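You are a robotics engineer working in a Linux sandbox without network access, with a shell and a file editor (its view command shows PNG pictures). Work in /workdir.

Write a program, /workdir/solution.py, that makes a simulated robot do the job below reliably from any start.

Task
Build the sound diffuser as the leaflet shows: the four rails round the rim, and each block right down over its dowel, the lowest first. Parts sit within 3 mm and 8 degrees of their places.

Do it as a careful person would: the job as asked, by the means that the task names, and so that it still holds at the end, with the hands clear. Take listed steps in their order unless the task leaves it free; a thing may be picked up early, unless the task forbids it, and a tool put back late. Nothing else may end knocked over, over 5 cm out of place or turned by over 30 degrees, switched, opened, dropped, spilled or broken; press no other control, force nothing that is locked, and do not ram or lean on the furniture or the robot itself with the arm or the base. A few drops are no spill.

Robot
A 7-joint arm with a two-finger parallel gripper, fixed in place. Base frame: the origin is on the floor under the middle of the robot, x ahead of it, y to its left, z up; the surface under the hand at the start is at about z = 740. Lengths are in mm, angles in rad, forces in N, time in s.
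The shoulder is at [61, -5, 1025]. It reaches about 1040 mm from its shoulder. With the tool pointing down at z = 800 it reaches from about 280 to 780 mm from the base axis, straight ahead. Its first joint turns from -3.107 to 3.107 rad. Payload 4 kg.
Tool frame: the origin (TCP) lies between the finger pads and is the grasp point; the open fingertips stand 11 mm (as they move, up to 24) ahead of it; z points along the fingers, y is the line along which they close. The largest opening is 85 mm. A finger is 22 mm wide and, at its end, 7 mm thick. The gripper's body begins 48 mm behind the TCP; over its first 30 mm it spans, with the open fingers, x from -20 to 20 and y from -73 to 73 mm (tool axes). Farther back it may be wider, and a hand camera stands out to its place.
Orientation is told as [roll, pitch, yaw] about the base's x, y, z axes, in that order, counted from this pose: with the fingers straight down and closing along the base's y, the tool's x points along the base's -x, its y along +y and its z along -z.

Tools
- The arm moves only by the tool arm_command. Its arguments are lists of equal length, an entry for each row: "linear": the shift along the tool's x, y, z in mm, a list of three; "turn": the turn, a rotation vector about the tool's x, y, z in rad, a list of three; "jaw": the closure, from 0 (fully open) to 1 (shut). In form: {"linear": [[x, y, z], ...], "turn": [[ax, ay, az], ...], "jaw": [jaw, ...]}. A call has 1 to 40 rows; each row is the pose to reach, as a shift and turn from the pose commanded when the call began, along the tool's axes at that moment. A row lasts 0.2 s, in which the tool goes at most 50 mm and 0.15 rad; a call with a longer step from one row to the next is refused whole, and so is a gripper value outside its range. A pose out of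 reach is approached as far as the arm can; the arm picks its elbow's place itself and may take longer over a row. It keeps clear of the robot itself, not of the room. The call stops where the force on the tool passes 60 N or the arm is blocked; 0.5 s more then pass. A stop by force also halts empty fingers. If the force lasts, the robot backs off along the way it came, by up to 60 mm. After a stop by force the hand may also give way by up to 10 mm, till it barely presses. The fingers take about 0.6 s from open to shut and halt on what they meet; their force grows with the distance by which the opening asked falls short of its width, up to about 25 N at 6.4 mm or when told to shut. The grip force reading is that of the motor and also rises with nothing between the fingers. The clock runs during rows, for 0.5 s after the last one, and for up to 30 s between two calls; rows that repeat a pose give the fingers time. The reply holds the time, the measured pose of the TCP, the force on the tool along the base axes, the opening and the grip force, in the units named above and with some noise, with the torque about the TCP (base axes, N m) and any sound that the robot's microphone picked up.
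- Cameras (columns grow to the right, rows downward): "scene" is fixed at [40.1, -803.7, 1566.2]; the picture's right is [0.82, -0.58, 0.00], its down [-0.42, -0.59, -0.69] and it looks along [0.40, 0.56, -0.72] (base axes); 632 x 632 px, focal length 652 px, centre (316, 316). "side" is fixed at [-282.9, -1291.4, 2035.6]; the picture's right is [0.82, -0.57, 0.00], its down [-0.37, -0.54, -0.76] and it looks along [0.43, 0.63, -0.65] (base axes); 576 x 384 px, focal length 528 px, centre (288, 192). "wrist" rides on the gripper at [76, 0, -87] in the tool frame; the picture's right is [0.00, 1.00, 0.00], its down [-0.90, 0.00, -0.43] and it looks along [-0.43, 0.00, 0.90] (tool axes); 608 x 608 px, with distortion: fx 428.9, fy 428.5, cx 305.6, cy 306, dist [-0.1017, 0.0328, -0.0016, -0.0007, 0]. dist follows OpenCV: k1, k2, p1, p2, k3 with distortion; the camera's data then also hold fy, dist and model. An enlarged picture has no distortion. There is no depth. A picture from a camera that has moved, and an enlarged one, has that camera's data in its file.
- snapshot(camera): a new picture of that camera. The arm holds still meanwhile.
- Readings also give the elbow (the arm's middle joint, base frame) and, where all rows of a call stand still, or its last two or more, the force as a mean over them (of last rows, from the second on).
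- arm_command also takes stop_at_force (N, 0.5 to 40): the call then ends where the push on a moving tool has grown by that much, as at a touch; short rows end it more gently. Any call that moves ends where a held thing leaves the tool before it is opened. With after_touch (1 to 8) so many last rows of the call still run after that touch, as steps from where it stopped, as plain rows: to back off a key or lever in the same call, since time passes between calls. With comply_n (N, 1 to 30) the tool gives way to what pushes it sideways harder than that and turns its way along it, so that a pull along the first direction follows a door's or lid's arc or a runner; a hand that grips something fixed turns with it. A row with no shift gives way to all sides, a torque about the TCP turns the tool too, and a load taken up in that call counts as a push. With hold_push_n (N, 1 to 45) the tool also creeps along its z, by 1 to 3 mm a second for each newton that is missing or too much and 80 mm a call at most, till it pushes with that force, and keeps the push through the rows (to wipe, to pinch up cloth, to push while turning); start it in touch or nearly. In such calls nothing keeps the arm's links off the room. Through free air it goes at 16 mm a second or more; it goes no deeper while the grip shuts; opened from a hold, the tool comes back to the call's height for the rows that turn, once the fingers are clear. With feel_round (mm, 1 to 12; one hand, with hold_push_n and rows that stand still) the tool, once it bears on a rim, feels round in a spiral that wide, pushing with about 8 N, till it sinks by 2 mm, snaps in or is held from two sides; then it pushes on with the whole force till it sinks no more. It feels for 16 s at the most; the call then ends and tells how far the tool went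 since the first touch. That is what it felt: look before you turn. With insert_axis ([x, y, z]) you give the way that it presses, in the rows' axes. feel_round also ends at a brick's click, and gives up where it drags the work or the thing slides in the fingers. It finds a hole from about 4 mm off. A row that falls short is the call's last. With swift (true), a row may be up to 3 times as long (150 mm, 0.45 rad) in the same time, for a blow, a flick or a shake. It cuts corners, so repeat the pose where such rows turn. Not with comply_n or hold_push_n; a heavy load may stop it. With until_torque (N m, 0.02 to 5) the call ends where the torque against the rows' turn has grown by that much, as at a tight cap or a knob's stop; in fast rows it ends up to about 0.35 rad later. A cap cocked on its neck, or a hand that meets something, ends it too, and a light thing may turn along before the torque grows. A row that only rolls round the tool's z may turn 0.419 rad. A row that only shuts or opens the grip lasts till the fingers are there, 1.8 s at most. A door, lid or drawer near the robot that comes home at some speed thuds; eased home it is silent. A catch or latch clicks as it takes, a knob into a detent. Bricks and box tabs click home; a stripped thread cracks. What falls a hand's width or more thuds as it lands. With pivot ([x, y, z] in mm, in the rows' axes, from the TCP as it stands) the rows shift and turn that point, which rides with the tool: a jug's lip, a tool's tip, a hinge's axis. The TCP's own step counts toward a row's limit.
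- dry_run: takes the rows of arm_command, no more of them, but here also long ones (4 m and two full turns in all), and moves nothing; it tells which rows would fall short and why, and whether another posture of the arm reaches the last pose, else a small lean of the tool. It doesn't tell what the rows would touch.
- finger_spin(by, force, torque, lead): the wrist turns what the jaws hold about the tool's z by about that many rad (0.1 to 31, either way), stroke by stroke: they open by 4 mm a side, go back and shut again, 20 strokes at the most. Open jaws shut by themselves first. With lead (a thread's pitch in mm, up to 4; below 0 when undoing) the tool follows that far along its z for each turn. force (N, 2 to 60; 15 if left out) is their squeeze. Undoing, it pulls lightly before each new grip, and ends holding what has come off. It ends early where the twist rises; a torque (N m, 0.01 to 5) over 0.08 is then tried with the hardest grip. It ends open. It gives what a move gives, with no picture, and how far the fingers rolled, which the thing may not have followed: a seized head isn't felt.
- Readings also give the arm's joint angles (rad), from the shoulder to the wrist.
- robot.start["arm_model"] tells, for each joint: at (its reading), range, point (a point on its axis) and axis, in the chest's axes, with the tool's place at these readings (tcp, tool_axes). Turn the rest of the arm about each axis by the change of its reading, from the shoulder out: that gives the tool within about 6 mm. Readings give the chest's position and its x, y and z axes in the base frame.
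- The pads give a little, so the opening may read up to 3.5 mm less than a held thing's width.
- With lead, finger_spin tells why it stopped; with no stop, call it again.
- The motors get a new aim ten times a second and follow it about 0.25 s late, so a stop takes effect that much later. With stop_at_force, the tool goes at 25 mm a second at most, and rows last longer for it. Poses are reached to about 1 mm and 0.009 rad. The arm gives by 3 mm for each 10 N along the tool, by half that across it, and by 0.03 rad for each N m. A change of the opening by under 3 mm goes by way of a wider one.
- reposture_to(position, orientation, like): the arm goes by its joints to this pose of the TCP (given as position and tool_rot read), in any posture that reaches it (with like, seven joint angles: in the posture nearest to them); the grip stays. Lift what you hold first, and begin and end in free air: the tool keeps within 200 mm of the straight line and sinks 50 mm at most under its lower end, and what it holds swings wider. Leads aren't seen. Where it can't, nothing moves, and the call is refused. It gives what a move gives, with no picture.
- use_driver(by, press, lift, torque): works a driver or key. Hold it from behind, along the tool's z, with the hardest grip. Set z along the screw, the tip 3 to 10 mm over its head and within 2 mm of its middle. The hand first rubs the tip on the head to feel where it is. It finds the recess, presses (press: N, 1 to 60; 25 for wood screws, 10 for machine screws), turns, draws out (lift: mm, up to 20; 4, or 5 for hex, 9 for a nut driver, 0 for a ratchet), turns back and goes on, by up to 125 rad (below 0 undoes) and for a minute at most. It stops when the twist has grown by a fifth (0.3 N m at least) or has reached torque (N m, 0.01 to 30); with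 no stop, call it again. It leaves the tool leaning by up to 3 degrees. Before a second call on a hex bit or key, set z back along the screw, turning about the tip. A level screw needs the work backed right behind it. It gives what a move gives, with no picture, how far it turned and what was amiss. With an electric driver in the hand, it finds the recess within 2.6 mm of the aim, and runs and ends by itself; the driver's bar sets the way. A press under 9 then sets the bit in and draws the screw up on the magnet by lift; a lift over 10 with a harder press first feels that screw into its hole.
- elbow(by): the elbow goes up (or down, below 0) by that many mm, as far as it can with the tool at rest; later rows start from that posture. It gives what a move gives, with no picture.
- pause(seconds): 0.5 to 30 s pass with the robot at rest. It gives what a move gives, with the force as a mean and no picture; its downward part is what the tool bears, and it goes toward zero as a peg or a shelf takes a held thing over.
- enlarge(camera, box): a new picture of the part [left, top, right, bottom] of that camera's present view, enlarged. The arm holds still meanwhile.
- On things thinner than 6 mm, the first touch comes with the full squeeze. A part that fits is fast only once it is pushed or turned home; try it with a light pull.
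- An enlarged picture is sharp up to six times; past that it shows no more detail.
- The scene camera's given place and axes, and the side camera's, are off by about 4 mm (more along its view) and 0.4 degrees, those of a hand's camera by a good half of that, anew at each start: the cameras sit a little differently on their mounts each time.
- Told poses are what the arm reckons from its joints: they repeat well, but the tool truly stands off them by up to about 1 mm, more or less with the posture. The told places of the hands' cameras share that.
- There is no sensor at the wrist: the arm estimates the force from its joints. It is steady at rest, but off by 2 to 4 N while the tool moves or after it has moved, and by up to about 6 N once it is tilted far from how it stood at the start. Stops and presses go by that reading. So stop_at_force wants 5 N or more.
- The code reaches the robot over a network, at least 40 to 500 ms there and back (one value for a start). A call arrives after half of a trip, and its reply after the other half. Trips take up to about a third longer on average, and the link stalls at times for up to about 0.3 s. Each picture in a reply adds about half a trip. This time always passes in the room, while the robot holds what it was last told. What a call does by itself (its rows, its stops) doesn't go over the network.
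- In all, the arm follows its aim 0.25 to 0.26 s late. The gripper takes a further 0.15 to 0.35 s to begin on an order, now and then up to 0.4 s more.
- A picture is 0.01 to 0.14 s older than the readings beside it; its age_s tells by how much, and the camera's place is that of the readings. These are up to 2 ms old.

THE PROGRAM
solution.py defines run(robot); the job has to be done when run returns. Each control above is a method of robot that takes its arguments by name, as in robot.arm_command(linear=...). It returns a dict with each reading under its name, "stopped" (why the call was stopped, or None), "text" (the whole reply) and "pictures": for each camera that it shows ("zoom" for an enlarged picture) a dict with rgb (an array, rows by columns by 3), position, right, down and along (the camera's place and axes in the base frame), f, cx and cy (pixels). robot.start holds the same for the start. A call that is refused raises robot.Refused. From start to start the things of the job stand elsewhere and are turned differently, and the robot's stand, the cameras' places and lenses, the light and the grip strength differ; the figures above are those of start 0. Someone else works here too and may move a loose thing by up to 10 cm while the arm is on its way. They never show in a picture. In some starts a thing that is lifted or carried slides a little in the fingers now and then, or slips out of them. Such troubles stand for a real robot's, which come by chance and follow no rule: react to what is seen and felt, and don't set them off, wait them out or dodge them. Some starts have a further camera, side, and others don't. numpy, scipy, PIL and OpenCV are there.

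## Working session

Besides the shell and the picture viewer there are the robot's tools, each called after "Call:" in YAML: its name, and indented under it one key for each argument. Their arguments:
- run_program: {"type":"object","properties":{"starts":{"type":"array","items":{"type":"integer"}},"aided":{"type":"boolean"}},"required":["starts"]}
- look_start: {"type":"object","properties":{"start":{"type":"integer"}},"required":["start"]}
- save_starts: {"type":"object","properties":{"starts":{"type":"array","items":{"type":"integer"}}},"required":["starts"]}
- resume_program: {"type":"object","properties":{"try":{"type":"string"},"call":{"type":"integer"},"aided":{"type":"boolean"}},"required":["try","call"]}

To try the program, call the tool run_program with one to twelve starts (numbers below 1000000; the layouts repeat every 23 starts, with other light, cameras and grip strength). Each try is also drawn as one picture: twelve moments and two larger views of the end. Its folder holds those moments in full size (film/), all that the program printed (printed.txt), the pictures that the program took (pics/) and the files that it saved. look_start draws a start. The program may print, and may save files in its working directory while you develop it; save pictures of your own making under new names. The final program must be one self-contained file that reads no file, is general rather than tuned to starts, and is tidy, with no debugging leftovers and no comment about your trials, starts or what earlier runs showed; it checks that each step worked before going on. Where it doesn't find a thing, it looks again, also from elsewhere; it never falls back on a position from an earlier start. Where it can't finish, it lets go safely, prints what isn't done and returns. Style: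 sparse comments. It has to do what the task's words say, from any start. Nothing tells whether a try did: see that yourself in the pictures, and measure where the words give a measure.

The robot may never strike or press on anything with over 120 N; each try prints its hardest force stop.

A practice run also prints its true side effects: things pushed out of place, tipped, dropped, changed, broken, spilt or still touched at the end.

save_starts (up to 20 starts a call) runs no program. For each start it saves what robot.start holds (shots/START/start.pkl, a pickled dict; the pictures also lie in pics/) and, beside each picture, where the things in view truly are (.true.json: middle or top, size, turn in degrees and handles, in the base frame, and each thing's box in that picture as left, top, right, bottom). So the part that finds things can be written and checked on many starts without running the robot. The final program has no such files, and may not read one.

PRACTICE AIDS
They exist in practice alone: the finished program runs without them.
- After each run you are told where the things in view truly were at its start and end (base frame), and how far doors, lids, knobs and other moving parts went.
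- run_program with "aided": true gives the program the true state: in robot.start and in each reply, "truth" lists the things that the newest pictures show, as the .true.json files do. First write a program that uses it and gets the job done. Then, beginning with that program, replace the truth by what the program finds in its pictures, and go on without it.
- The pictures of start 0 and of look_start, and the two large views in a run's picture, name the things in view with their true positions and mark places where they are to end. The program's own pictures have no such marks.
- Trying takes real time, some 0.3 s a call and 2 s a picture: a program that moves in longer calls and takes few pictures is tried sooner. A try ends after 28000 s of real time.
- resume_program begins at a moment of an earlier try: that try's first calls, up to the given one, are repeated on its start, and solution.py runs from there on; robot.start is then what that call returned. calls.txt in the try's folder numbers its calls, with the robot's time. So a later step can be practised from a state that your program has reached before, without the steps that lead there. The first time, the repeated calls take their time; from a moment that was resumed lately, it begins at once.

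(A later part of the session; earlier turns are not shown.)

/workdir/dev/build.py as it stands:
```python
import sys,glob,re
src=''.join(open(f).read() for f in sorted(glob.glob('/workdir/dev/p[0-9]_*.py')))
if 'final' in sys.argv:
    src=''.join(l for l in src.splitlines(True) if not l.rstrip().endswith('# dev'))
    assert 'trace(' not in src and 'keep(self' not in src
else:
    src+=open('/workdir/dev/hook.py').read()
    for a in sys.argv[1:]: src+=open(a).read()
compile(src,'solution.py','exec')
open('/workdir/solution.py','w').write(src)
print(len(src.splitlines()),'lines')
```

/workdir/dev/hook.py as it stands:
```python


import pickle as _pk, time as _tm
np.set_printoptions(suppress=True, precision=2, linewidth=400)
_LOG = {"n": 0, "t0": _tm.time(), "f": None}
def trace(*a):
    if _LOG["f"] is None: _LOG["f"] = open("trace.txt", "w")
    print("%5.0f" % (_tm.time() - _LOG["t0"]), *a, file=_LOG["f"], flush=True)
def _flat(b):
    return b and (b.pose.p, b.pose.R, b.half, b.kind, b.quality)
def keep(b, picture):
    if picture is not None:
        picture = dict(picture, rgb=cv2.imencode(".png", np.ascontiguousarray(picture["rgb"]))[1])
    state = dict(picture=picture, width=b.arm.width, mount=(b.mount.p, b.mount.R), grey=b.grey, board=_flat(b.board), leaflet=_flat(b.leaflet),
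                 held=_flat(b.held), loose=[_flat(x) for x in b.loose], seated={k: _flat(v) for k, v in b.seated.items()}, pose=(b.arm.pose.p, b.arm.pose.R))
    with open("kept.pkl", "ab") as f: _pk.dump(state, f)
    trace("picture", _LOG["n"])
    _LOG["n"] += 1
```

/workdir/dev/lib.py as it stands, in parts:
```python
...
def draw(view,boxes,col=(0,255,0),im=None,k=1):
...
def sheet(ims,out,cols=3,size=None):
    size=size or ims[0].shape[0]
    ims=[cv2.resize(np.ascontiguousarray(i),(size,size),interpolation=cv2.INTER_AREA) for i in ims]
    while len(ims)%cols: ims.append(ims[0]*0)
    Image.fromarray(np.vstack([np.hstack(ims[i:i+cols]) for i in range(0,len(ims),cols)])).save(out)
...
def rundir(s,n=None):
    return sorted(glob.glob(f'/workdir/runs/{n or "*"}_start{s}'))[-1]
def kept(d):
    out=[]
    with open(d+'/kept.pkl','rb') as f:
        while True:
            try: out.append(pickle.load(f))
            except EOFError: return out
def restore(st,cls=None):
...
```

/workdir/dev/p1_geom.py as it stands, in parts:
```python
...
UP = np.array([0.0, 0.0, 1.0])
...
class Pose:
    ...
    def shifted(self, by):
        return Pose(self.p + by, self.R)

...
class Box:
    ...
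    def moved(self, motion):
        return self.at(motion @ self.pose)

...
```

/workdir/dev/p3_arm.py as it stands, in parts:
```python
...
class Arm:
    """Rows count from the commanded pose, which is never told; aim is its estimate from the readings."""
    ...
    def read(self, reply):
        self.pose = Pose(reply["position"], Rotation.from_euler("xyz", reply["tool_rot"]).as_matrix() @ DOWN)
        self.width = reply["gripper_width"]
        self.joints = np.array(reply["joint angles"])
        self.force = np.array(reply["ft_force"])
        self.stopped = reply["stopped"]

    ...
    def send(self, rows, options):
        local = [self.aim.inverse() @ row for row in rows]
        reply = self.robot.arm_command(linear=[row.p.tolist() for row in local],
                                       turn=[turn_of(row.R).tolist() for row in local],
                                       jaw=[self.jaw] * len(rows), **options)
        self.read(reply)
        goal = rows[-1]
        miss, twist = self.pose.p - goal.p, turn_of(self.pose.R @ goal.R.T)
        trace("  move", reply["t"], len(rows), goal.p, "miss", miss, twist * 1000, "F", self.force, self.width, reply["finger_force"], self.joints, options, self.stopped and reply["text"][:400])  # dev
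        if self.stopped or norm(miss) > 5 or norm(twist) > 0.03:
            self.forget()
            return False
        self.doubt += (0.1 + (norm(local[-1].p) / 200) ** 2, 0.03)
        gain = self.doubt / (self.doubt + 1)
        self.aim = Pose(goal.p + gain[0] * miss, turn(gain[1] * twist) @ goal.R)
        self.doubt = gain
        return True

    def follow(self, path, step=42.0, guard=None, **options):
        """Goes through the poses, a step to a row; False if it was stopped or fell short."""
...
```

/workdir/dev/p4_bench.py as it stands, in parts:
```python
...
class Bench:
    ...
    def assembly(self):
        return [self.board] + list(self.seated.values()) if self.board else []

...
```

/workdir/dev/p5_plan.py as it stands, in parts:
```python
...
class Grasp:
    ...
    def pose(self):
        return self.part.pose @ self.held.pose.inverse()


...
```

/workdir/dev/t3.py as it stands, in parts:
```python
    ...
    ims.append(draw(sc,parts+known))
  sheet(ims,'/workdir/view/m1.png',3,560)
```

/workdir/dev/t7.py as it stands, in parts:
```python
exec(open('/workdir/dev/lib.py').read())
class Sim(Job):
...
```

```bash
cd /workdir; grep -v "  move" runs/009_start9/trace.txt | cut -c1-220 | sed -n 17,200p
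```

```text
   65   elbow [ 0.54  0.44  0.53  1.83 -0.28  0.95  0.87]
   69 picture 12
   70   elbow [ 0.66  0.38  0.64  1.66 -0.24  1.19 -0.31]
   74 picture 13
   75   elbow [ 0.62  0.49  0.54  1.75 -0.29  0.98 -1.42]
   79 picture 14
   81 mount [-0.41  0.36 -1.49] [ 2.62 -2.54  0.11] board [490.48  83.52 749.47] 1.5431248660832362 0.8553234844625573 6
   84 take rail [ 481.13 -352.44  751.  ] ring [565.16  -0.66 770.32   4.     0.     0.  ] held [-25.    -0.    19.32] open 36.0 1.4
   88   elbow [ 0.37  0.39  0.25  1.58 -0.1   1.19 -2.56]
   94 picture 15
  100 picture 16
  105 seat rail 2 [541.86   0.22 789.44   4.47  -0.    -0.  ]
  115 picture 17
  115 held rail 0.96 shift [0.24 0.1  0.96] [-1.    1.39 -2.53]
  115 board 0.65 195 shift [0.24 0.07 0.14] [-0.43 -1.4  -0.11] spread [0.07 0.08 0.21]
  122 picture 18
  122 held rail 0.96 shift [ 0.01 -0.17  0.42] [ 0.06 13.13  3.38]
  122 board 0.68 91 shift [ 0.04  0.08 -0.07] [-0.7  -0.64  0.14] spread [0.08 0.07 0.19]
  122 way [[0.0, 0.0, 16.0], [-0.0, -0.0, -2.5]]
  130 picture 19
  130 held rail 0.96 shift [-0.08  0.03 -0.42] [-0.36 -4.51  0.18]
  130 reached rail attempt 0 [0.04 0.1  0.21] by tool [-0.14  0.45 -0.  ]
  135 picture 20
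  135 board 0.78 140 shift [-0.04  0.12 -0.02] [-0.25 -0.83  0.08] spread [0.05 0.06 0.19]
  135 seated rail [-0.1   0.2  -0.46] -0.89999953318598 (0.8673522137146051, 0.9644673948945442)
  135 take rail [508.49 462.82 751.  ] ring [625.05   0.83 770.32   5.59   0.     0.  ] held [-25.     0.    19.32] open 36.0 1.5
  139   elbow [0.22 0.7  0.   1.4  0.02 1.04 1.31]
  144 picture 21
  151 picture 22
  157 seat rail 1 [463.13  -0.03 789.44   3.15  -0.    -0.  ]
  173 picture 23
  173 held rail 0.96 shift [0.65 0.18 1.49] [-0.63 11.56 -2.72]
  173 board 0.67 194 shift [-0.13 -0.25  0.17] [-0.25  2.03 -0.99] spread [0.09 0.07 0.23]
  180 picture 24
  180 held rail 0.96 shift [-0.02 -0.16 -0.9 ] [-1.05 -7.44  2.49]
  180 board 0.69 96 shift [-0.16  0.35 -0.46] [ 0.27  0.54 -1.06] spread [0.09 0.08 0.2 ]
  180 way [[-0.0, -1.5, 25.0], [-0.0, -1.5, 20.5], [0.0, 0.0, 16.0], [-0.0, -0.0, -2.5]]
  190 picture 25
  190 held rail 0.96 shift [-0.01  0.04 -0.21] [-1.47 -2.49 -0.4 ]
  190 reached rail attempt 0 [-0.64 -0.1  -0.03] by tool [ 0.42 -0.16 -0.07]
  197 picture 26
  197 board 0.77 141 shift [ 0.02 -0.05 -0.01] [-0.02  0.47 -0.11] spread [0.06 0.05 0.19]
  197 seated rail [-0.13 -0.08  0.33] 1.0466779478970345 (0.8670933989618147, 0.9722222222222222)
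  197 take rail [ 696.81 -376.9   751.  ] ring [692.7   -0.57 770.32   0.56   0.     0.  ] held [-55.     0.    19.32] open 36.0 2.8
  207 picture 27
  214 picture 28
  223 seat rail 0 [359.04   0.38 788.54   4.31  -0.    -0.  ]
  229   elbow [-0.47  1.12  0.48  0.53 -0.43  1.54 -2.46]
  254 picture 29
  254 held rail 0.96 shift [0.45 0.12 1.83] [ 1.55  3.93 -1.24]
  255 board 0.91 185 shift [ 0.02 -0.01  0.79] [-0.59 -0.72  1.36] spread [0.06 0.08 0.22]
  263 picture 30
  263 held rail 0.96 shift [ 0.06 -0.04  0.04] [-0.68  3.99  0.43]
  263 board 0.91 98 shift [0.19 0.12 0.19] [-0.6   0.11 -0.05] spread [0.07 0.08 0.2 ]
  263 way [[-1.5, 0.0, 25.0], [-1.5, 0.0, 20.5], [0.0, 0.0, 16.0], [-0.0, -0.0, -2.5]]
  278 picture 31
  278 held rail 0.96 shift [ 0.07 -0.06 -0.41] [ 1.01 -0.6   0.43]
  278 reached rail attempt 0 [-0.32  0.   -0.98] by tool [-0.33 -0.28 -0.89]
  285 picture 32
  285 board 0.89 132 shift [ 0.1   0.12 -0.02] [0.21 0.81 0.26] spread [0.06 0.07 0.21]
  285 seated rail [-0.21 -0.02 -0.59] 3.9497423593752856 (0.7408757472765766, 0.9588235294117647)
  285 take rail [534.46 581.69 751.  ] ring [770.95   0.88 772.35   2.85  -0.07  -0.24] held [-25.83   0.    15.44] open 36.0 2.9
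  287   elbow [-0.01  0.41 -0.51  2.03  0.29  0.78  0.87]
  293 picture 33
  300 picture 34
  308 seat rail 3 [480.64   0.39 791.46   2.73  -0.1   -0.23]
  318 picture 35
  318 held rail 0.93 shift [-0.21  0.46  3.49] [ 1.36 39.53 -8.33]
  318 board 0.81 165 shift [ 0.19 -0.88 -0.23] [-0.19 -0.07  0.5 ] spread [0.1  0.08 0.26]
  325 picture 36
  325 held rail 0.94 shift [-0.17  0.02  0.71] [ 0.68 13.93 -0.13]
  325 board 0.82 99 shift [ 0.02  0.05 -0.13] [ 0.    0.45 -0.4 ] spread [0.08 0.08 0.21]
  325 way [[-1.2, 1.5, 25.0], [-1.2, 1.5, 20.5], [0.0, 0.0, 16.0], [-0.0, -0.0, -2.5]]
  337 picture 37
  337 held rail 0.93 shift [ 0.67 -0.32 -3.33] [ -0.4  -54.68   5.11]
  337 reached rail attempt 0 [0.8  0.22 3.76] by tool [0.35 0.18 0.58]
  343 picture 38
  343 held rail 0.93 shift [-0.64  0.28  3.36] [ 1.07 54.26 -3.98]
  343 board 0.81 100 shift [0.18 0.09 0.05] [-0.21  0.77  0.2 ] spread [0.08 0.08 0.2 ]
  343 way [[-1.2, 1.5, 25.0], [-1.2, 1.5, 20.5], [0.0, 0.0, 16.0], [-0.0, -0.0, -2.5]]
position: [506.2, 181.6, 794.9]
tool_rot: [0.0, 0.204, 3.107]
ft_force: [0.3, -0.3, -0.7]
torque: [-0.09, -0.11, 0.03]
gripper_width: 20.0
finger_force: 40.0
joint angles: [0.469, 0.644, 0.038, 1.916, 0.178, 0.405, -0.634]
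elbow: [287.9, 109.9, 1361.2]
joints allow a turn about the tool's z of: [3.665, -4.538]
chest position: [-0.1, -0.2, 1024.7]
chest axes: [[1.0, 0.0, 0.0], [0.0, 1.0, 0
  354 picture 39
  354 held rail 0.93 shift [ 1.29 -0.31 -3.05] [ -0.55 -46.7    4.72]
  354 reached rail attempt 1 [1.09 0.34 3.76] by tool [0.31 0.08 0.71]
  360 picture 40
  360 held rail 0.94 shift [-0.81 -0.03 -0.48] [ 0.65 -2.66  0.81]
  360 board 0.81 101 shift [-0.06  0.04  0.1 ] [0.07 0.28 0.66] spread [0.08 0.08 0.2 ]
  360 way [[-1.2, 1.5, 25.0], [-1.2, 1.5, 20.5], [0.0, 0.0, 16.0], [-0.0, -0.0, -2.5]]
position: [505.0, 181.9, 792.4]
tool_rot: [0.011, 0.242, 3.117]
ft_force: [0.5, -0.5, -0.4]
torque: [0.07, -0.14, 0.03]
gripper_width: 20.0
finger_force: 40.0
joint angles: [0.524, 0.642, 0.087, 1.957, 0.209, 0.342, -0.675]
elbow: [280.9, 122.0, 1361.0]
joints allow a turn about the tool's z of: [3.665, -4.712]
chest position: [-0.1, -0.2, 1024.7]
chest axes: [[1.0, 0.0, 0.0], [0.0, 1.0, 
  372 picture 41
  372 held rail 0.93 shift [ 0.4  -0.01 -0.09] [-0.66 -7.44  0.56]
  372 reached rail attempt 2 [0.32 0.24 0.67] by tool [0.   0.51 0.62]
  378 picture 42
  378 board 0.84 128 shift [-0.1   0.06  0.09] [ 0.24  1.96 -0.51] spread [0.07 0.05 0.2 ]
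  378 seated rail [ 0.29 -0.17  0.66] 0.546645065131246 (0.7333333333333338, 0.9615384615384616)
  379 take white [ 364.93 -126.57  752.5 ] ring [330.15  -0.39 769.34   3.64   0.     0.  ] held [ 0.    0.   16.84] open 50.0 0.5
  385 picture 43
  392 picture 44
  400 seat white 3 [473.5    0.18 788.55   2.94  -0.     0.  ]
  411 picture 45
  411 held white 0.78 shift [-1.09  0.05  1.27] [  1.37 -14.09   1.75]
  411 board 0.85 226 shift [-0.67 -0.02 -0.35] [ 1.59 -0.04  1.01] spread [0.05 0.05 0.11]
  420 picture 46
  420 held white 0.94 shift [-0.05  0.   -0.01] [ 2.96 16.82  0.13]
  420 board 0.78 143 shift [0.38 0.07 0.05] [ 0.43 -2.83 -0.69] spread [0.04 0.05 0.07]
  420 way [[0.0, 0.0, 16.0], [-0.0, -0.0, -2.5]]
position: [526.9, 82.6, 797.5]
tool_rot: [0.003, -0.005, 3.114]
ft_force: [0.0, -0.5, 0.2]
torque: [0.1, 0.08, 0.13]
gripper_width: 34.0
finger_force: 39.2
joint angles: [0.157, 0.703, -0.028, 1.731, 0.031, 0.712, -0.229]
elbow: [329.1, 36.8, 1346.0]
joints allow a turn about the tool's z of: [3.84, -4.189]
chest position: [-0.1, -0.2, 1024.7]
chest axes: [[1.0, 0.0, 0.0], [0.0, 1.0, 0.0]
  429 picture 47
  429 held white 0.63 shift [0.02 0.   0.01] [ 0.65 -7.55 -1.85]
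  429 reached white attempt 0 [ 0.12 -0.41  8.36] by tool [-0.18 -0.21  7.99]
  435 picture 48
  435 held white 0.96 shift [-0.06 -0.    0.03] [0.08 9.1  0.67]
  435 board 0.78 142 shift [-0.02 -0.01  0.06] [ 0.07 -1.39  0.22] spread [0.05 0.05 0.07]
  435 way [[0.0, 0.0, 16.0], [-0.0, -0.0, -2.5]]
  445 picture 49
  446 held white 0.54 shift [ -7.44   0.01 -10.81] [   0.61 -281.66   -1.21]
  446 reached white attempt 1 [-7.26 -0.05 10.57] by tool [-0.31 -0.01 -0.31]
  455 picture 50
  455 held white 0.81 shift [6.41 0.29 9.36] [ -1.58 198.14  -3.69]
  455 board 0.83 143 shift [-0.15  0.13 -0.13] [ 0.55 -0.75 -0.09] spread [0.04 0.05 0.07]
  455 way [[0.0, 0.0, 16.0], [-0.0, -0.0, -2.5]]
position: [526.5, 83.5, 800.4]
tool_rot: [0.007, 0.082, 3.114]
ft_force: [1.3, 0.9, -1.0]
torque: [-0.07, 0.21, 0.08]
gripper_width: 34.0
finger_force: 39.3
joint angles: [0.187, 0.658, -0.005, 1.826, 0.051, 0.578, -0.26]
elbow: [313.9, 43.1, 1358.0]
joints allow a turn about the tool's z of: [3.84, -4.189]
chest position: [-0.1, -0.2, 1024.7]
chest axes: [[1.0, 0.0, 0.0], [0.0, 1.0, 0.0]
  464 picture 51
  464 held white 0.96 shift [ 1.18 -0.27  1.39] [ 0.67 63.61  1.41]
  464 reached white attempt 2 [ 1.57  0.09 11.04] by tool [-0.08  0.31 12.24]
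  469 picture 52
  470 held white 0.96 shift [-0.1   0.01  0.04] [ 0.94 17.7   1.84]
  470 board 0.74 120 shift [ 0.21 -0.17  0.07] [ 0.11  0.28 -0.05] spread [0.04 0.05 0.08]
  470 way [[0.0, 0.0, 16.0], [-0.0, -0.0, -2.5]]
  480 picture 53
  480 held white 0.66 shift [ -0.76   0.27 -21.02] [   0.41 -301.26   -2.04]
  480 reached white attempt 3 [-0.8  -0.04 20.54] by tool [-0.37 -0.19 -0.34]
  488 picture 54
  489 held white 0.74 shift [-0.74 -0.14  2.15] [ -1.63 -95.98  -3.33]
  489 board 0.75 134 shift [0.19 0.02 0.08] [0.2  0.08 0.44] spread [0.05 0.05 0.08]
  489 way [[0.0, 0.0, 16.0], [-0.0, -0.0, -2.5]]
position: [527.9, 82.2, 802.3]
tool_rot: [0.005, 0.253, 3.114]
ft_force: [0.4, -0.6, -0.2]
torque: [-0.04, -0.07, -0.07]
gripper_width: 34.0
finger_force: 40.1
joint angles: [0.262, 0.6, 0.068, 2.002, 0.089, 0.297, -0.321]
elbow: [290.9, 57.0, 1372.0]
```

```bash
cd /workdir; tail -62 runs/009_start16/trace.txt | cut -c1-300
```

```text
  259 pull [ 550.13 -605.21  751.  ] [ 539.71 -577.09  751.  ] [807.3   -0.9  760.05   2.86  -0.09  -0.33] [778.13  -0.89 760.05   2.78  -0.12  -0.32]
  261   move 194.9 3 [545.5  -87.44 878.7 ] miss [ 0.   -0.06 -0.4 ] [-0.6  -1.52  0.33] F [-0.1 -0.2  0. ] 85.3 0.1 [ 0.01  0.6   0.35  1.62 -0.3   0.95 -1.37] {} None
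  265   move 199.8 20 [ 561.49 -632.65  880.22] miss [ 0.11 -0.15 -1.32] [-0.72  1.74 -1.9 ] F [ 0.4 -1.4  0.4] 85.3 0.0 [-0.82  1.21  0.27  0.36 -0.16  1.25 -0.28] {} None
  268 picture 33
  273   move 206.7 25 [ 561.73 -633.42  760.05] miss [ 0.37 -0.08  0.45] [-0.72  1.74  1.5 ] F [ 0.4 -2.7  0.5] 85.3 0.1 [-0.8   1.31  0.26  0.54 -0.16  0.99 -0.28] {'stop_at_force': 7.0} None
  277   move 209.8 12 [ 549.28 -606.04  760.05] miss [-0.18  0.64  0.35] [-1.9  -0.62  2.16] F [ 0.5 -0.4  0.5] 85.3 0.1 [-0.75  1.21  0.28  0.78 -0.16  0.86 -0.36] {'stop_at_force': 14.0} None
  278   move 210.9 2 [ 551.52 -611.31  760.19] miss [-0.02 -0.99  0.31] [-1.6  -0.52  1.82] F [-0.9 -0.5  1.5] 85.3 0.1 [-0.76  1.23  0.28  0.73 -0.16  0.89 -0.36] {} None
  281   move 212.9 6 [ 551.51 -611.65  867.94] miss [-0.11  0.15 -0.24] [-1.93  1.35  0.86] F [-1.6 -1.6  0.3] 85.3 0.0 [-0.76  1.12  0.29  0.62 -0.15  1.1  -0.35] {} None
  284   move 217.7 20 [ 487.78 -515.96 1012.94] miss [ 0.42 -1.14  0.56] [ 5.16  3.22 -3.69] F [-0.3 -2.  -0.4] 85.3 0.0 [-0.59  0.74  0.65  1.02 -0.5   1.22 -2.17] {} None
  286 picture 34
  287   elbow [-0.65  0.72  0.52  1.01 -0.4   1.19 -2.22]
  290   move 223.2 15 [ 487.57 -515.62 1012.82] miss [-0.17  0.02  0.28] [-1.49 -4.62  1.29] F [-0.9 -1.3 -0.5] 85.3 0.1 [-0.78  0.68  0.21  1.03 -0.17  1.14 -0.84] {} None
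  293 picture 35
  296   move 227.9 18 [ 487.19 -515.94 1012.82] miss [ 0.21 -0.56 -0.42] [-0.26  1.68  3.71] F [-1.3 -0.9 -0.7] 85.3 0.0 [-0.96  0.7  -0.18  1.01  0.14  1.15  0.89] {} None
  298 picture 36
  301   move 232.1 15 [ 487.49 -516.21 1012.94] miss [ 0.01  0.11 -0.24] [ 4.24 -1.18  1.77] F [-0.4 -1.4  1.7] 85.3 0.1 [-1.11  0.74 -0.52  1.    0.4   1.18  2.24] {} None
  303 picture 37
  305 take rail [ 542.86 -584.34  751.3 ] ring [755.33  -0.89 773.74   4.35   0.47  -0.18] held [-4.31  0.   23.22] open 36.0 4.4
  308   elbow [-1.06  0.72 -0.4   1.    0.31  1.17  2.29]
  311   move 239.1 14 [ 535.87 -586.58  868.93] miss [-1.07 -0.42 -0.03] [-0.91  0.75  1.81] F [ 0.6 -1.3  0.5] 85.3 0.0 [-1.14  1.28 -0.36  0.34 -0.15  1.43  1.38] {} None
  313 picture 38
  315   move 241.7 3 [ 535.18 -586.85  868.91] miss [-0.18  0.05  0.09] [-2.12 -0.18  1.94] F [ 0.7 -0.3 -0.1] 35.6 0.0 [-1.14  1.28 -0.36  0.34 -0.15  1.43  1.38] {} None
  318   move 245.4 10 [ 536.4  -586.45  799.94] miss [-0.1  -0.45 -0.04] [-1.95 -1.7   1.85] F [-2.4 -1.9  1.9] 35.6 0.1 [-1.15  1.33 -0.36  0.44 -0.15  1.29  1.44] {'stop_at_force': 7.0} None
  320 picture 39
  322   move 248.3 8 [ 536.42 -586.86  773.74] miss [ 0.28 -1.04 -0.14] [-1.95 -1.7   2.79] F [-0.6 -0.3  2.2] 35.6 0.0 [-1.15  1.37 -0.36  0.44 -0.15  1.25  1.45] {'stop_at_force': 7.0} None
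  325   move 250.0 3 [ 536.52 -587.21  773.7 ] miss [ 0.08 -0.69  0.3 ] [-1.5  -1.3   2.14] F [-1.8 -1.2  2.8] 20.0 27.9 [-1.15  1.37 -0.36  0.44 -0.15  1.25  1.45] {} None
  328   move 252.4 5 [ 536.54 -587.42  798.79] miss [-0.04  0.12 -1.29] [-1.81  0.87  1.69] F [ 1.2 -1.9 -0.2] 20.0 28.0 [-1.15  1.34 -0.36  0.44 -0.15  1.29  1.44] {} None
  328 set down [ 495.45 -495.97  751.  ] [654.83  -0.86 773.45   3.93   0.36  -0.35]
  331   move 255.0 5 [ 536.53 -587.39  887.49] miss [-0.33 -0.61  0.31] [-1.46  0.7   1.37] F [ 0.2  0.  -1.9] 20.0 28.0 [-1.12  1.29 -0.35  0.26 -0.15  1.5   1.36] {} None
  335   move 257.5 6 [ 488.12 -495.49  887.45] miss [-0.22  0.59  0.75] [ 0.39  5.99 -0.71] F [-0.5 -1.5  1.2] 20.0 27.8 [-1.23  0.8  -0.33  1.34 -0.24  0.74  1.11] {} None
  337 picture 40
  337 held rail 0.94 shift [1.6  0.08 3.05] [ -1.41 -27.09   0.87]
  345   move 263.1 15 [ 484.61 -495.22  783.07] miss [ 0.49  0.02 -0.07] [ 3.52 -0.14 -1.64] F [ 1.  -0.3 -0.4] 20.0 28.0 [-1.28  0.98 -0.39  1.43 -0.26  0.51  1.25] {'stop_at_force': 7.0} None
  348   move 265.2 7 [ 484.61 -495.22  772.07] miss [ 0.29 -0.18  2.13] [ 1.99  2.97 -1.65] F [-1.  -1.7  5.4] 20.0 27.9 [-1.28  0.99 -0.39  1.43 -0.26  0.49  1.25] {'stop_at_force': 7.0} None
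  351   move 267.4 3 [ 484.71 -495.28  772.82] miss [-0.01 -0.02  1.38] [ 1.66  2.47 -1.38] F [ 0.  -2.2  0.8] 27.3 0.1 [-1.28  0.99 -0.39  1.43 -0.26  0.49  1.25] {} None
  353   move 269.8 5 [ 484.71 -495.29  802.65] miss [ 0.49  0.59 -1.65] [ 1.39  2.07 -1.15] F [ 1.1 -2.8 -0.3] 27.3 0.1 [-1.27  0.94 -0.39  1.43 -0.26  0.54  1.22] {} None
  353 take rail [ 495.45 -495.97  751.  ] ring [677.91  -0.82 770.32   3.9    0.     0.  ] held [-25.     0.    19.32] open 36.0 1.4
  354   move 271.9 4 [ 484.86 -495.11  880.24] miss [ 0.14  0.41 -1.74] [-1.49  0.9  -4.47] F [-0.3 -1.8 -0.7] 85.3 0.0 [-1.27  0.82 -0.37  1.39 -0.26  0.68  1.16] {} None
  356   move 274.0 7 [ 520.4  -497.59  877.92] miss [ 0.1  -0.01 -0.52] [-4.12 -1.73 -3.71] F [-1.8  0.4  1.8] 85.3 0.1 [-0.83  1.05 -0.03  0.66  0.03  1.42  0.75] {} None
  358 picture 41
  360   move 276.5 3 [ 520.43 -497.59  877.75] miss [ 0.07 -0.01 -0.25] [-3.53 -2.45 -1.12] F [-1.1  0.5  1.6] 35.6 0.1 [-0.83  1.05 -0.03  0.67  0.03  1.42  0.75] {} None
  363   move 280.6 12 [ 517.75 -498.49  797.12] miss [ 0.05  0.29 -1.22] [-4.13 -1.72  2.86] F [-1.1 -0.2  0.6] 35.6 0.0 [-0.84  1.12 -0.03  0.79  0.03  1.23  0.75] {'stop_at_force': 7.0} None
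  365 picture 42
  368   move 283.7 8 [ 517.46 -498.24  770.32] miss [-0.46  0.54 -0.52] [-4.19 -2.72  3.02] F [-0.7 -0.5  1.8] 35.6 0.1 [-0.84  1.15 -0.03  0.81  0.03  1.18  0.75] {'stop_at_force': 7.0} None
  370   move 285.4 3 [ 517.31 -498.06  770.15] miss [-0.21  0.36 -0.15] [-3.53 -2.27 -5.46] F [-0.2  0.2  2.4] 20.0 28.0 [-0.84  1.15 -0.03  0.81  0.03  1.18  0.74] {} None
  372   move 287.1 5 [ 517.25 -497.96  795.11] miss [0.65 0.16 1.39] [-2.97 -1.91 -4.59] F [-1.1 -1.6  0.7] 18.1 2.9 [-0.84  1.12 -0.03  0.79  0.03  1.23  0.74] {} None
  372 seat rail 3 [629.22   0.02 789.41   2.86   0.    -0.  ]
  373   move 288.2 5 [ 517.44 -497.91  884.49] miss [  0.46  -0.89 -75.99] [-5.78 -5.38 -4.88] F [ 0.7 -0.6  0.3] 0.0 23.2 [-0.84  1.1  -0.03  0.78  0.03  1.25  0.74] {} t: 288.2
position: [517.9, -498.8, 808.5]
tool_rot: [0.007, 0.007, 3.066]
ft_force: [0.7, -0.6, 0.3]
torque: [-0.06, 0.16, 0.09]
gripper_width: 0.0
finger_force: 23.2
joint angles: [-0.84, 1.103, -0.026, 0.782, 0.026, 1.248, 0.744]
elbow: [306.8, -283.1, 1215.0]
joints allow a turn about the tool's z of: [4.189, -2.618]
chest position: [-0.1, -0.2, 1024.9]
chest axes: [[1.0, 0.0, 0.0001], [0.0, 1.
  373 Trouble the hand was held up as it rose
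  375 picture 43
  375 picture 44
```

```bash
cd /workdir; grep -n "" runs/009_start9/trace.txt | grep -v "^[0-9]*:[a-z]" | sed -n '/take white/,/picture 50/p' | cut -c1-260; cat > dev/show.py <<'E'
exec(open('/workdir/dev/lib.py').read())
# show.py start run idx... : picture with the model known at the NEXT picture's time (held, seated, board)
d=rundir(sys.argv[1],sys.argv[2] if sys.argv[2]!='-' else None); K=kept(d); ims=[]
raw='raw' in sys.argv
for i in [int(a) for a in sys.argv[3:] if a.lstrip('-').isdigit()]:
    b,v=restore(K[i]); n,_=restore(dict(K[min(i+1,len(K)-1)] if i>=0 else K[i],picture=None))
    im=v.rgb.astype(np.uint8).copy()
    if not raw:
        im=draw(v,n.loose+n.assembly(),(0,255,0),im)
        h=n.held if (n.held and b.held) else b.held
        if h: im=draw(v,[h.moved(v.tool)],(255,0,255),im)
    cv2.putText(im,str(i),(5,25),0,.8,(255,255,0),2); ims.append(im)
sheet(ims,'/workdir/view/m1.png',3 if len(ims)!=4 else 2,608 if len(ims)<=6 else 480)
E
python3 dev/show.py 9 009 46 47 48 49 51 53
```

```text
208:  379 take white [ 364.93 -126.57  752.5 ] ring [330.15  -0.39 769.34   3.64   0.     0.  ] held [ 0.    0.   16.84] open 50.0 0.5
209:  380   move 250.6 3 [504.84 181.2  880.08] miss [-0.34  0.1  -0.38] [ 1.16 -4.03  0.31] F [ 0.5 -0.4 -1.6] 85.2 0.1 [ 0.5   0.47  0.05  1.88  0.18  0.59 -0.62] {} None
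210:  383   move 253.8 13 [ 364.93 -126.57  877.93] miss [-0.93 -0.03 -0.43] [ 3.51 -4.65  0.63] F [0.4 0.3 0.2] 85.2 0.0 [-0.44  0.3  -0.04  2.13  0.01  0.7   0.49] {} None
211:  385 picture 43
212:  387   move 255.9 3 [ 364.21 -126.59  877.6 ] miss [ 0.09  0.19 -0.2 ] [ 2.48 -1.58  0.48] F [ 0.3  0.7 -0.2] 50.4 0.1 [-0.44  0.3  -0.04  2.13  0.01  0.7   0.49] {} None
213:  390   move 259.9 11 [ 364.86 -126.32  798.09] miss [-0.86  0.12 -0.29] [ 3.2  -1.66 -3.66] F [-0.4  0.6  0. ] 50.4 0.1 [-0.43  0.5  -0.03  2.22  0.02  0.42  0.48] {'stop_at_force': 7.0} None
214:  392 picture 44
215:  395   move 262.7 9 [ 365.06 -125.78  769.34] miss [ 0.44  0.08 -0.14] [ 3.3  -2.66 -2.06] F [ 0.3  0.4 -0.8] 50.4 0.0 [-0.42  0.58 -0.02  2.24  0.03  0.32  0.48] {'stop_at_force': 7.0} None
216:  397   move 264.8 3 [ 365.22 -125.75  769.29] miss [ 0.38 -0.25  0.01] [-4.26 -2.93 -1.7 ] F [ 0.1  0.3 -0.5] 34.0 40.2 [-0.41  0.58 -0.01  2.24  0.03  0.32  0.47] {} None
217:  400   move 266.4 5 [ 365.33 -125.83  794.29] miss [-0.23  0.33  0.11] [-3.51 -2.41 -1.4 ] F [ 0.4  0.3 -2.2] 34.0 39.6 [-0.41  0.51 -0.02  2.23  0.03  0.4   0.47] {} None
218:  400 seat white 3 [473.5    0.18 788.55   2.94  -0.     0.  ]
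219:  403   move 268.1 5 [ 365.26 -125.73  883.38] miss [-0.06  0.03 -0.18] [-2.92 -2.   -3.16] F [ 0.3  0.4 -0.8] 34.0 40.4 [-0.42  0.29 -0.03  2.13  0.02  0.72  0.48] {} None
220:  409   move 270.9 11 [526.22  82.69 883.43] miss [ 0.58  0.61 -0.43] [ 0.34  1.08 -0.9 ] F [ 0.5 -0.5 -0.7] 34.0 39.3 [ 0.15  0.56 -0.04  1.65  0.03  0.93 -0.23] {} None
221:  411 picture 45
222:  411 held white 0.78 shift [-1.09  0.05  1.27] [  1.37 -14.09   1.75]
223:  411 board 0.85 226 shift [-0.67 -0.02 -0.35] [ 1.59 -0.04  1.01] spread [0.05 0.05 0.11]
224:  418   move 274.8 11 [526.4   82.7  810.49] miss [-0.9  -0.2  -0.29] [-1.81  3.23 -3.71] F [0.3 0.1 0.7] 34.0 39.5 [ 0.16  0.67 -0.03  1.74  0.04  0.72 -0.23] {'stop_at_force': 7.0} None
225:  420 picture 46
226:  420 held white 0.94 shift [-0.05  0.   -0.01] [ 2.96 16.82  0.13]
227:  420 board 0.78 143 shift [0.38 0.07 0.05] [ 0.43 -2.83 -0.69] spread [0.04 0.05 0.07]
228:  420 way [[0.0, 0.0, 16.0], [-0.0, -0.0, -2.5]]
229:  427   move 278.4 16 [527.08  82.81 787.01] miss [-0.18 -0.21 10.49] [ 2.65  3.11 -2.06] F [ 0.  -0.5  0.2] 34.0 39.2 [ 0.16  0.7  -0.03  1.73  0.03  0.71 -0.23] {'stop_at_force': 8.0} t: 278.4
241:  429 picture 47
242:  429 held white 0.63 shift [0.02 0.   0.01] [ 0.65 -7.55 -1.85]
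243:  429 reached white attempt 0 [ 0.12 -0.41  8.36] by tool [-0.18 -0.21  7.99]
244:  432   move 280.2 3 [526.9   82.6  810.14] miss [-0.1   0.    0.26] [-0.06 -2.    0.  ] F [-0.3 -1.1 -1.7] 34.0 39.6 [ 0.15  0.68 -0.03  1.73  0.03  0.74 -0.23] {} None
245:  434   move 281.2 2 [527.08  82.81 810.51] miss [-0.48 -0.21 -0.61] [ 2.59  1.11 -2.06] F [ 0.  -0.6 -1. ] 34.0 39.6 [ 0.15  0.68 -0.03  1.73  0.03  0.74 -0.23] {'stop_at_force': 7.0} None
246:  435 picture 48
247:  435 held white 0.96 shift [-0.06 -0.    0.03] [0.08 9.1  0.67]
248:  435 board 0.78 142 shift [-0.02 -0.01  0.06] [ 0.07 -1.39  0.22] spread [0.05 0.05 0.07]
249:  435 way [[0.0, 0.0, 16.0], [-0.0, -0.0, -2.5]]
250:  443   move 285.2 16 [527.11  82.81 787.11] miss [-0.31 -0.01  2.19] [ 3.26  2.93 -1.1 ] F [-4.2 -0.6  4. ] 34.0 39.2 [ 0.16  0.72 -0.03  1.74  0.03  0.69 -0.23] {'stop_at_force': 8.0} None
251:  445 picture 49
252:  446 held white 0.54 shift [ -7.44   0.01 -10.81] [   0.61 -281.66   -1.21]
253:  446 reached white attempt 1 [-7.26 -0.05 10.57] by tool [-0.31 -0.01 -0.31]
254:  450   move 286.8 2 [527.01  82.81 798.27] miss [-0.01 -0.11 -1.67] [ 2.42  4.13 -0.8 ] F [-2.1  0.2 -3.5] 34.0 39.5 [ 0.15  0.71 -0.03  1.73  0.03  0.71 -0.23] {} None
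255:  453   move 288.2 3 [527.11  82.81 810.61] miss [0.29 0.29 0.09] [-5.86 -1.84  6.92] F [ 0.8 -0.3 -1.6] 34.0 39.4 [ 0.17  0.68 -0.02  1.72  0.04  0.74 -0.23] {'stop_at_force': 7.0} None
256:  455 picture 50
```

View /workdir/view/m1.png

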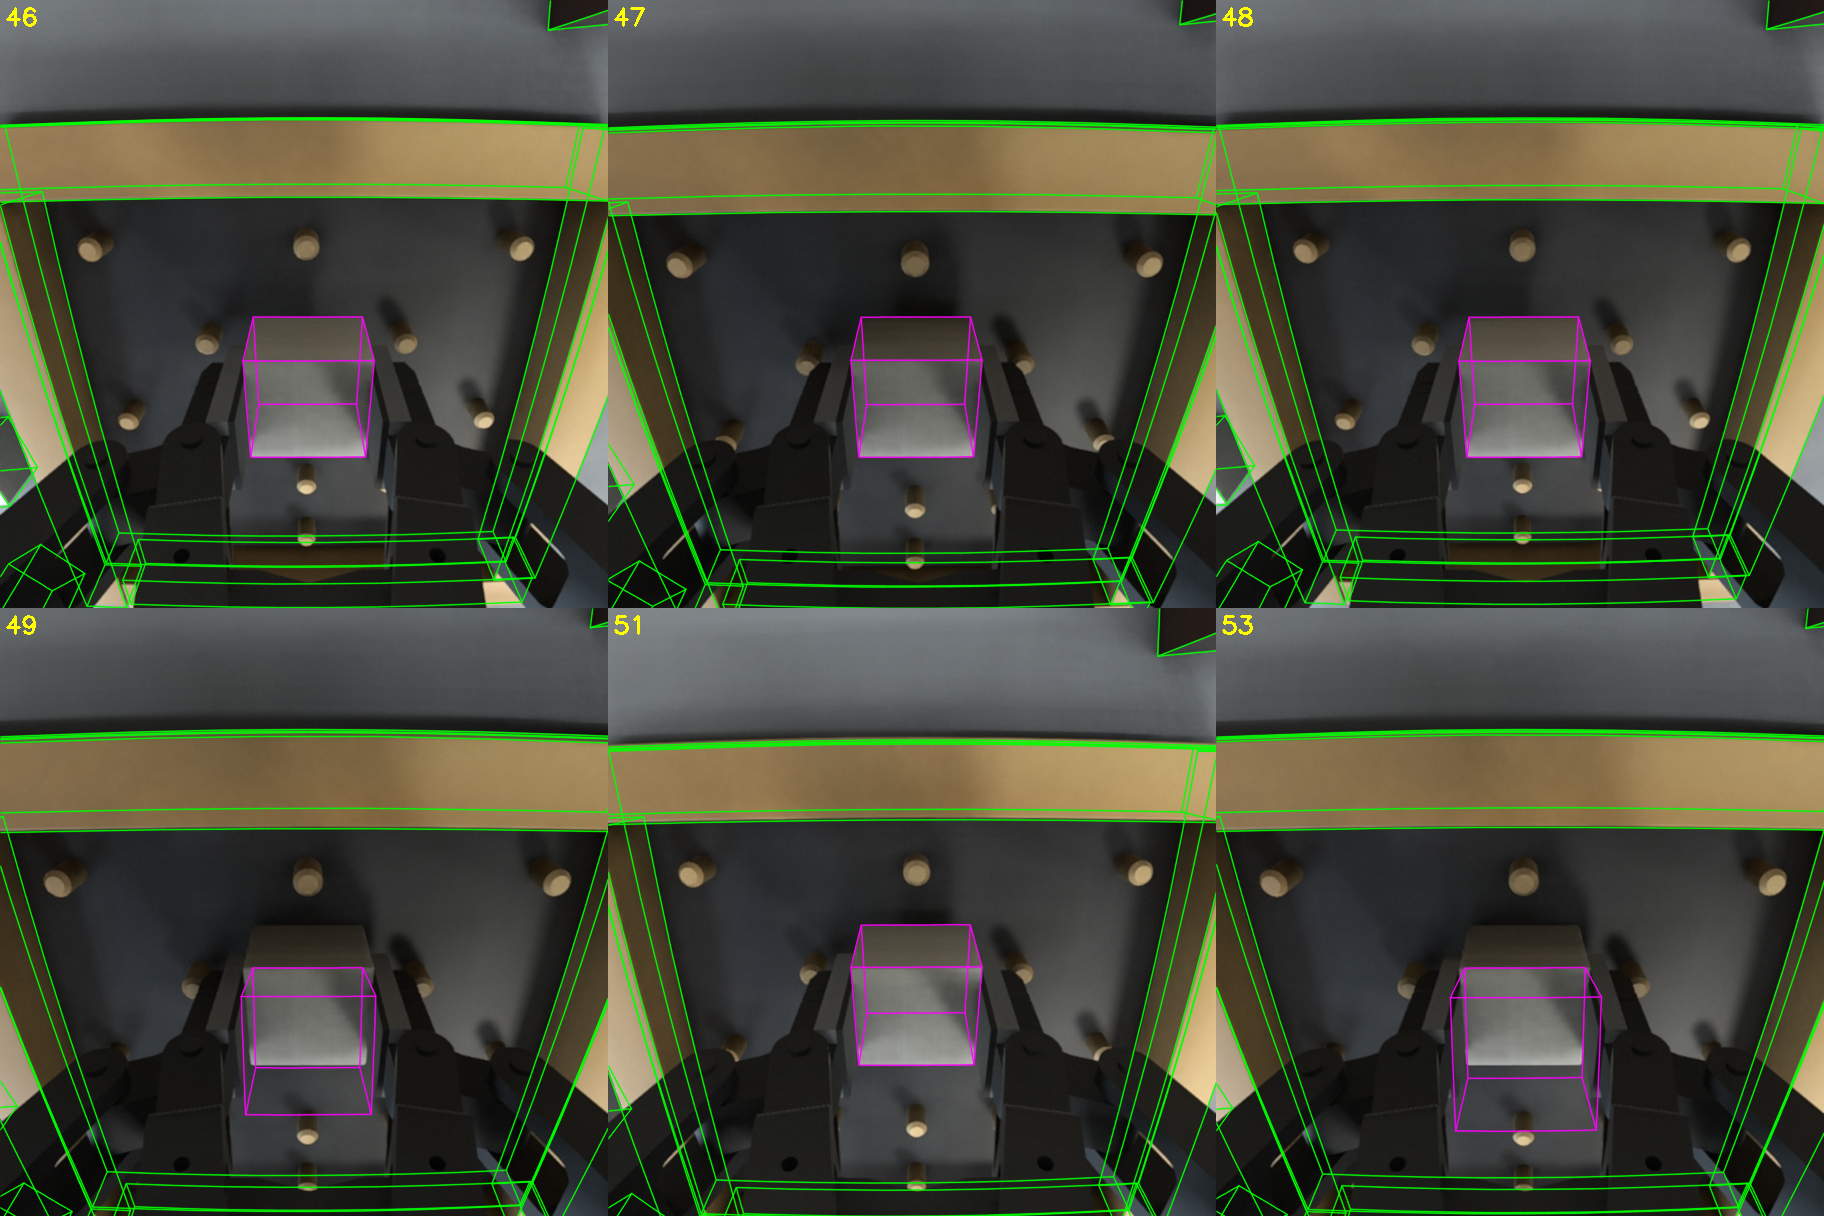

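```bash
cd /workdir; grep -E "held|reached|seated|take|way " runs/009_start16/trace.txt | cut -c1-170; cat > dev/x_ins.py <<'E'

def run(robot):
    a=Arm(robot); print(robot.start['text'][-600:])
    z0=a.pose
    def say(tag):
        print(tag,a.pose.p,a.force,a.stopped)
    for rep in range(3):
        a.follow([z0.shifted(-UP*k*1.5) for k in range(1,16)],1.6,8.0); say('guard')
        a.follow([z0],6.0)
    for k in range(8,26,1):
        a.follow([z0.shifted(-UP*k)]*3); say(k)
E
grep -n "" runs/009_start9/calls.txt | sed -n 140,150p; grep -c . runs/009_start9/calls.txt; sed -n 229,241p runs/009_start9/trace.txt | cut -c1-200; grep -n "278.4\|274.8" runs/009_start9/calls.txt
```

```text
   87 take rail [ 437.6  -475.32  751.  ] ring [628.78  -0.88 770.32   3.65   0.     0.  ] held [-25.    -0.    19.32] open 36.0 1.4
  119 held rail 0.96 shift [ 0.46 -0.02  1.96] [-1.72 -1.78  0.88]
  126 held rail 0.96 shift [ 0.02 -0.04 -0.1 ] [-0.88  6.29  1.61]
  126 way [[0.0, 0.0, 16.0], [-0.0, -0.0, -2.5]]
  134 held rail 0.96 shift [-0.02 -0.03  0.38] [0.35 7.59 0.42]
  134 reached rail attempt 0 [-0.3   0.31 -0.14] by tool [0.56 0.47 0.43]
  141 seated rail [-0.08  0.49 -0.51] 2.2618119584805196 (1.0, 0.9023913131073394)
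  141 take rail [607.9  302.17 751.  ] ring [647.17   0.48 770.32   2.61   0.     0.  ] held [-25.     0.    19.32] open 36.0 1.4
  172 held rail 0.92 shift [0.27 0.08 1.55] [ 0.68 10.01 -1.32]
  180 held rail 0.96 shift [-0.03 -0.08 -0.42] [ 0.52 -8.3   0.8 ]
  180 way [[-0.4, -1.5, 25.0], [-0.4, -1.5, 20.5], [0.0, 0.0, 16.0], [-0.0, -0.0, -2.5]]
  190 held rail 0.96 shift [ 0.06 -0.04  0.15] [-0.67  0.11  1.27]
  190 reached rail attempt 0 [-1.06  0.53 -0.01] by tool [ 0.7  -0.62  0.11]
  197 seated rail [-0.54  0.49  0.2 ] 0.38884703768005124 (0.9335969160975103, 0.9717570425721889)
  198 take rail [607.57 376.56 751.  ] ring [685.35   0.58 770.32   2.56   0.     0.  ] held [-25.     0.    19.32] open 36.0 1.4
  233 held rail 0.96 shift [-0.19  0.02  5.82] [-11.03  41.07  -0.49]
  240 held rail 0.97 shift [ 0.02 -0.08 -0.2 ] [-0.47  1.74  1.44]
  240 way [[-0.9, 0.2, 25.0], [-0.9, 0.2, 20.5], [0.0, 0.0, 16.0], [-0.0, -0.0, -2.5]]
  252 held rail 0.96 shift [-0.01  0.13 -1.35] [ 2.14 -1.84 -0.86]
  252 reached rail attempt 0 [-0.11  0.06  0.25] by tool [-0.36  0.37 -0.92]
  258 seated rail [-0.52  0.33  0.76] -0.10044524826913204 (1.0000000000000002, 0.9314683921345001)
  305 take rail [ 542.86 -584.34  751.3 ] ring [755.33  -0.89 773.74   4.35   0.47  -0.18] held [-4.31  0.   23.22] open 36.0 4.4
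  337 held rail 0.94 shift [1.6  0.08 3.05] [ -1.41 -27.09   0.87]
  353 take rail [ 495.45 -495.97  751.  ] ring [677.91  -0.82 770.32   3.9    0.     0.  ] held [-25.     0.    19.32] open 36.0 1.4
  373 Trouble the hand was held up as it rose
140:140 270.9 s snapshot
141:141 274.8 s arm_command
142:142 274.9 s snapshot
143:143 278.4 s arm_command
144:144 278.5 s snapshot
145:145 280.2 s arm_command
146:146 281.2 s arm_command
147:147 281.3 s snapshot
148:148 285.2 s arm_command
149:149 285.3 s snapshot
150:150 286.8 s arm_command
166
  427   move 278.4 16 [527.08  82.81 787.01] miss [-0.18 -0.21 10.49] [ 2.65  3.11 -2.06] F [ 0.  -0.5  0.2] 34.0 39.2 [ 0.16  0.7  -0.03  1.73  0.03  0.71 -0.23] {'stop_at_force': 8.0} t: 278.4
position: [526.9, 82.6, 797.5]
tool_rot: [0.003, -0.005, 3.114]
ft_force: [0.0, -0.5, 0.2]
torque: [0.1, 0.08, 0.13]
gripper_width: 34.0
finger_force: 39.2
joint angles: [0.157, 0.703, -0.028, 1.731, 0.031, 0.712, -0.229]
elbow: [329.1, 36.8, 1346.0]
joints allow a turn about the tool's z of: [3.84, -4.189]
chest position: [-0.1, -0.2, 1024.7]
chest axes: [[1.0, 0.0, 0.0], [0.0, 1.0, 0.0]
  429 picture 47
141:141 274.8 s arm_command
143:143 278.4 s arm_command
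```

```bash
cd /workdir; sed -i 's/self.stopped and reply\["text"\]\[:400\]/self.stopped/' dev/p3_arm.py; cat > dev/x_ins.py <<'E'

def run(robot):
    a=Arm(robot); a.jaw=1.0
    g=Pose([527.0,82.8,789.5],a.pose.R)
    def say(tag):
        print(tag,a.pose.p-g.p,a.force,a.stopped)
    for dx in (0,0,0,-.7,-1.4,-2.1,.7,1.4):
        a.follow([g.shifted([dx,0,20])]*2,6.0)
        a.follow([g.shifted([dx,0,-2.5])],1.6,8.0); say(dx)
    a.follow([g.shifted([-.7,0,20])]*2,6.0)
    for k in range(13,-4,-2):
        a.follow([g.shifted([-.7,0,k])]*3); say(k)
E
python3 dev/build.py dev/x_ins.py
```

```text
1624 lines
```

Call:
resume_program:
  try: "runs/009_start9"
  call: 141
  aided: true

```text
start 9: the program ran to its end; ended at 322 s after 26 calls; force stops 0; side effects: df white1 is still touched; picture: runs/010_start9/film.png
truly, at the start (base frame, mm): dowel board middle [490.0, 84.0, 755.0], turned -2.0 degrees; frame rail middle [696.0, -376.0, 751.0], turned -1.0 degrees; frame rail middle [481.0, -351.0, 751.0], turned 11.0 degrees; frame rail middle [508.0, 463.0, 751.0], turned 8.0 degrees; frame rail middle [535.0, 582.0, 751.0], turned -146.0 degrees; white block middle [548.0, -66.0, 752.0], turned -85.0 degrees; white block middle [364.0, -126.0, 752.0], turned -84.0 degrees; white block middle [452.0, 246.0, 752.0], turned -83.0 degrees; white block middle [578.0, -276.0, 752.0], turned -125.0 degrees; orange block middle [401.0, 323.0, 765.0], turned -68.0 degrees; orange block middle [678.0, -103.0, 765.0], turned -103.0 degrees; orange block middle [557.0, 305.0, 765.0], turned -96.0 degrees; orange block middle [350.0, 251.0, 765.0], turned -54.0 degrees; teal block middle [421.0, -157.0, 777.0], turned -94.0 degrees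; teal block middle [551.0, 242.0, 777.0], turned 148.0 degrees; teal block middle [593.0, -176.0, 777.0], turned -85.0 degrees
truly, at the end (base frame, mm): dowel board middle [490.0, 84.0, 755.0], turned -2.0 degrees; frame rail middle [391.0, 77.0, 771.0], turned -92.0 degrees; frame rail middle [588.0, 91.0, 771.0], turned 88.0 degrees; frame rail middle [497.0, -14.0, 771.0], turned 178.0 degrees; frame rail middle [483.0, 182.0, 771.0], turned 178.0 degrees; white block middle [548.0, -66.0, 752.0], turned -85.0 degrees; white block middle [525.0, 83.0, 772.0], turned -92.0 degrees; white block middle [452.0, 246.0, 752.0], turned -83.0 degrees; white block middle [578.0, -276.0, 752.0], turned -125.0 degrees; orange block middle [401.0, 323.0, 765.0], turned -68.0 degrees; orange block middle [678.0, -103.0, 765.0], turned -103.0 degrees; orange block middle [557.0, 305.0, 765.0], turned -96.0 degrees; orange block middle [350.0, 251.0, 765.0], turned -54.0 degrees; teal block middle [421.0, -157.0, 777.0], turned -94.0 degrees; teal block middle [551.0, 242.0, 777.0], turned 148.0 degrees; teal block middle [593.0, -176.0, 777.0], turned -85.0 degrees
0 [-0.5 -0.3  8.3] [ 0.2 -0.8  0.6] stopped in row 12: the force on the tool changed by as much as was asked; the commanded pose now lies on the row's line, as far along as the tool got
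0 [-0.4 -0.2  8.4] [-0.7 -0.2  0. ] stopped in row 12: the force on the tool changed by as much as was asked; the commanded pose now lies on the row's line, as far along as the tool got
0 [-0.1  0.1  8.6] [ 0.  -0.2 -0.1] stopped in row 12: the force on the tool changed by as much as was asked; the commanded pose now lies on the row's line, as far along as the tool got
-0.7 [-0.5  0.1  7.9] [ 1.1  0.5 -1.1] stopped in row 12: the force on the tool changed by as much as was asked; the commanded pose now lies on the row's line, as far along as the tool got
-1.4 [-0.8  0.1 -0.2] [-1.  -0.4  5.1] None
-2.1 [-1.4 -0.1 -0.3] [ 1.6 -0.1  5.3] None
0.7 [-0.3 -0.3  9.3] [-0.1 -0.6  0.9] stopped in row 10: the force on the tool changed by as much as was asked; the commanded pose now lies on the row's line, as far along as the tool got
1.4 [ 1.8 -0.2 10.8] [-0.5  0.6  0.6] stopped in row 11: the force on the tool changed by as much as was asked; the commanded pose now lies on the row's line, as far along as the tool got
13 [-1.   0.4 13. ] [ 0.6  0.3 -0.3] None
11 [-1.   0.5 11. ] [-0.1  0.1 -0.7] None
9 [-1.   0.2  9.1] [-0.5 -0.9  0.4] None
7 [-1.   0.3  8.3] [-1.1 -0.8  3.5] None
5 [-0.8  0.4  3.7] [-2.3  0.   0.3] None
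3 [-0.8  0.4  3.3] [-2.7  0.1  1.9] None
1 [-0.9 -0.1  1.1] [-2.7 -0.1  1.8] None
-1 [-0.8  0.  -0.4] [-2.6 -0.1  1.9] None
-3 [-0.7  0.  -0.4] [-3.7 -0.3  6.8] None
```

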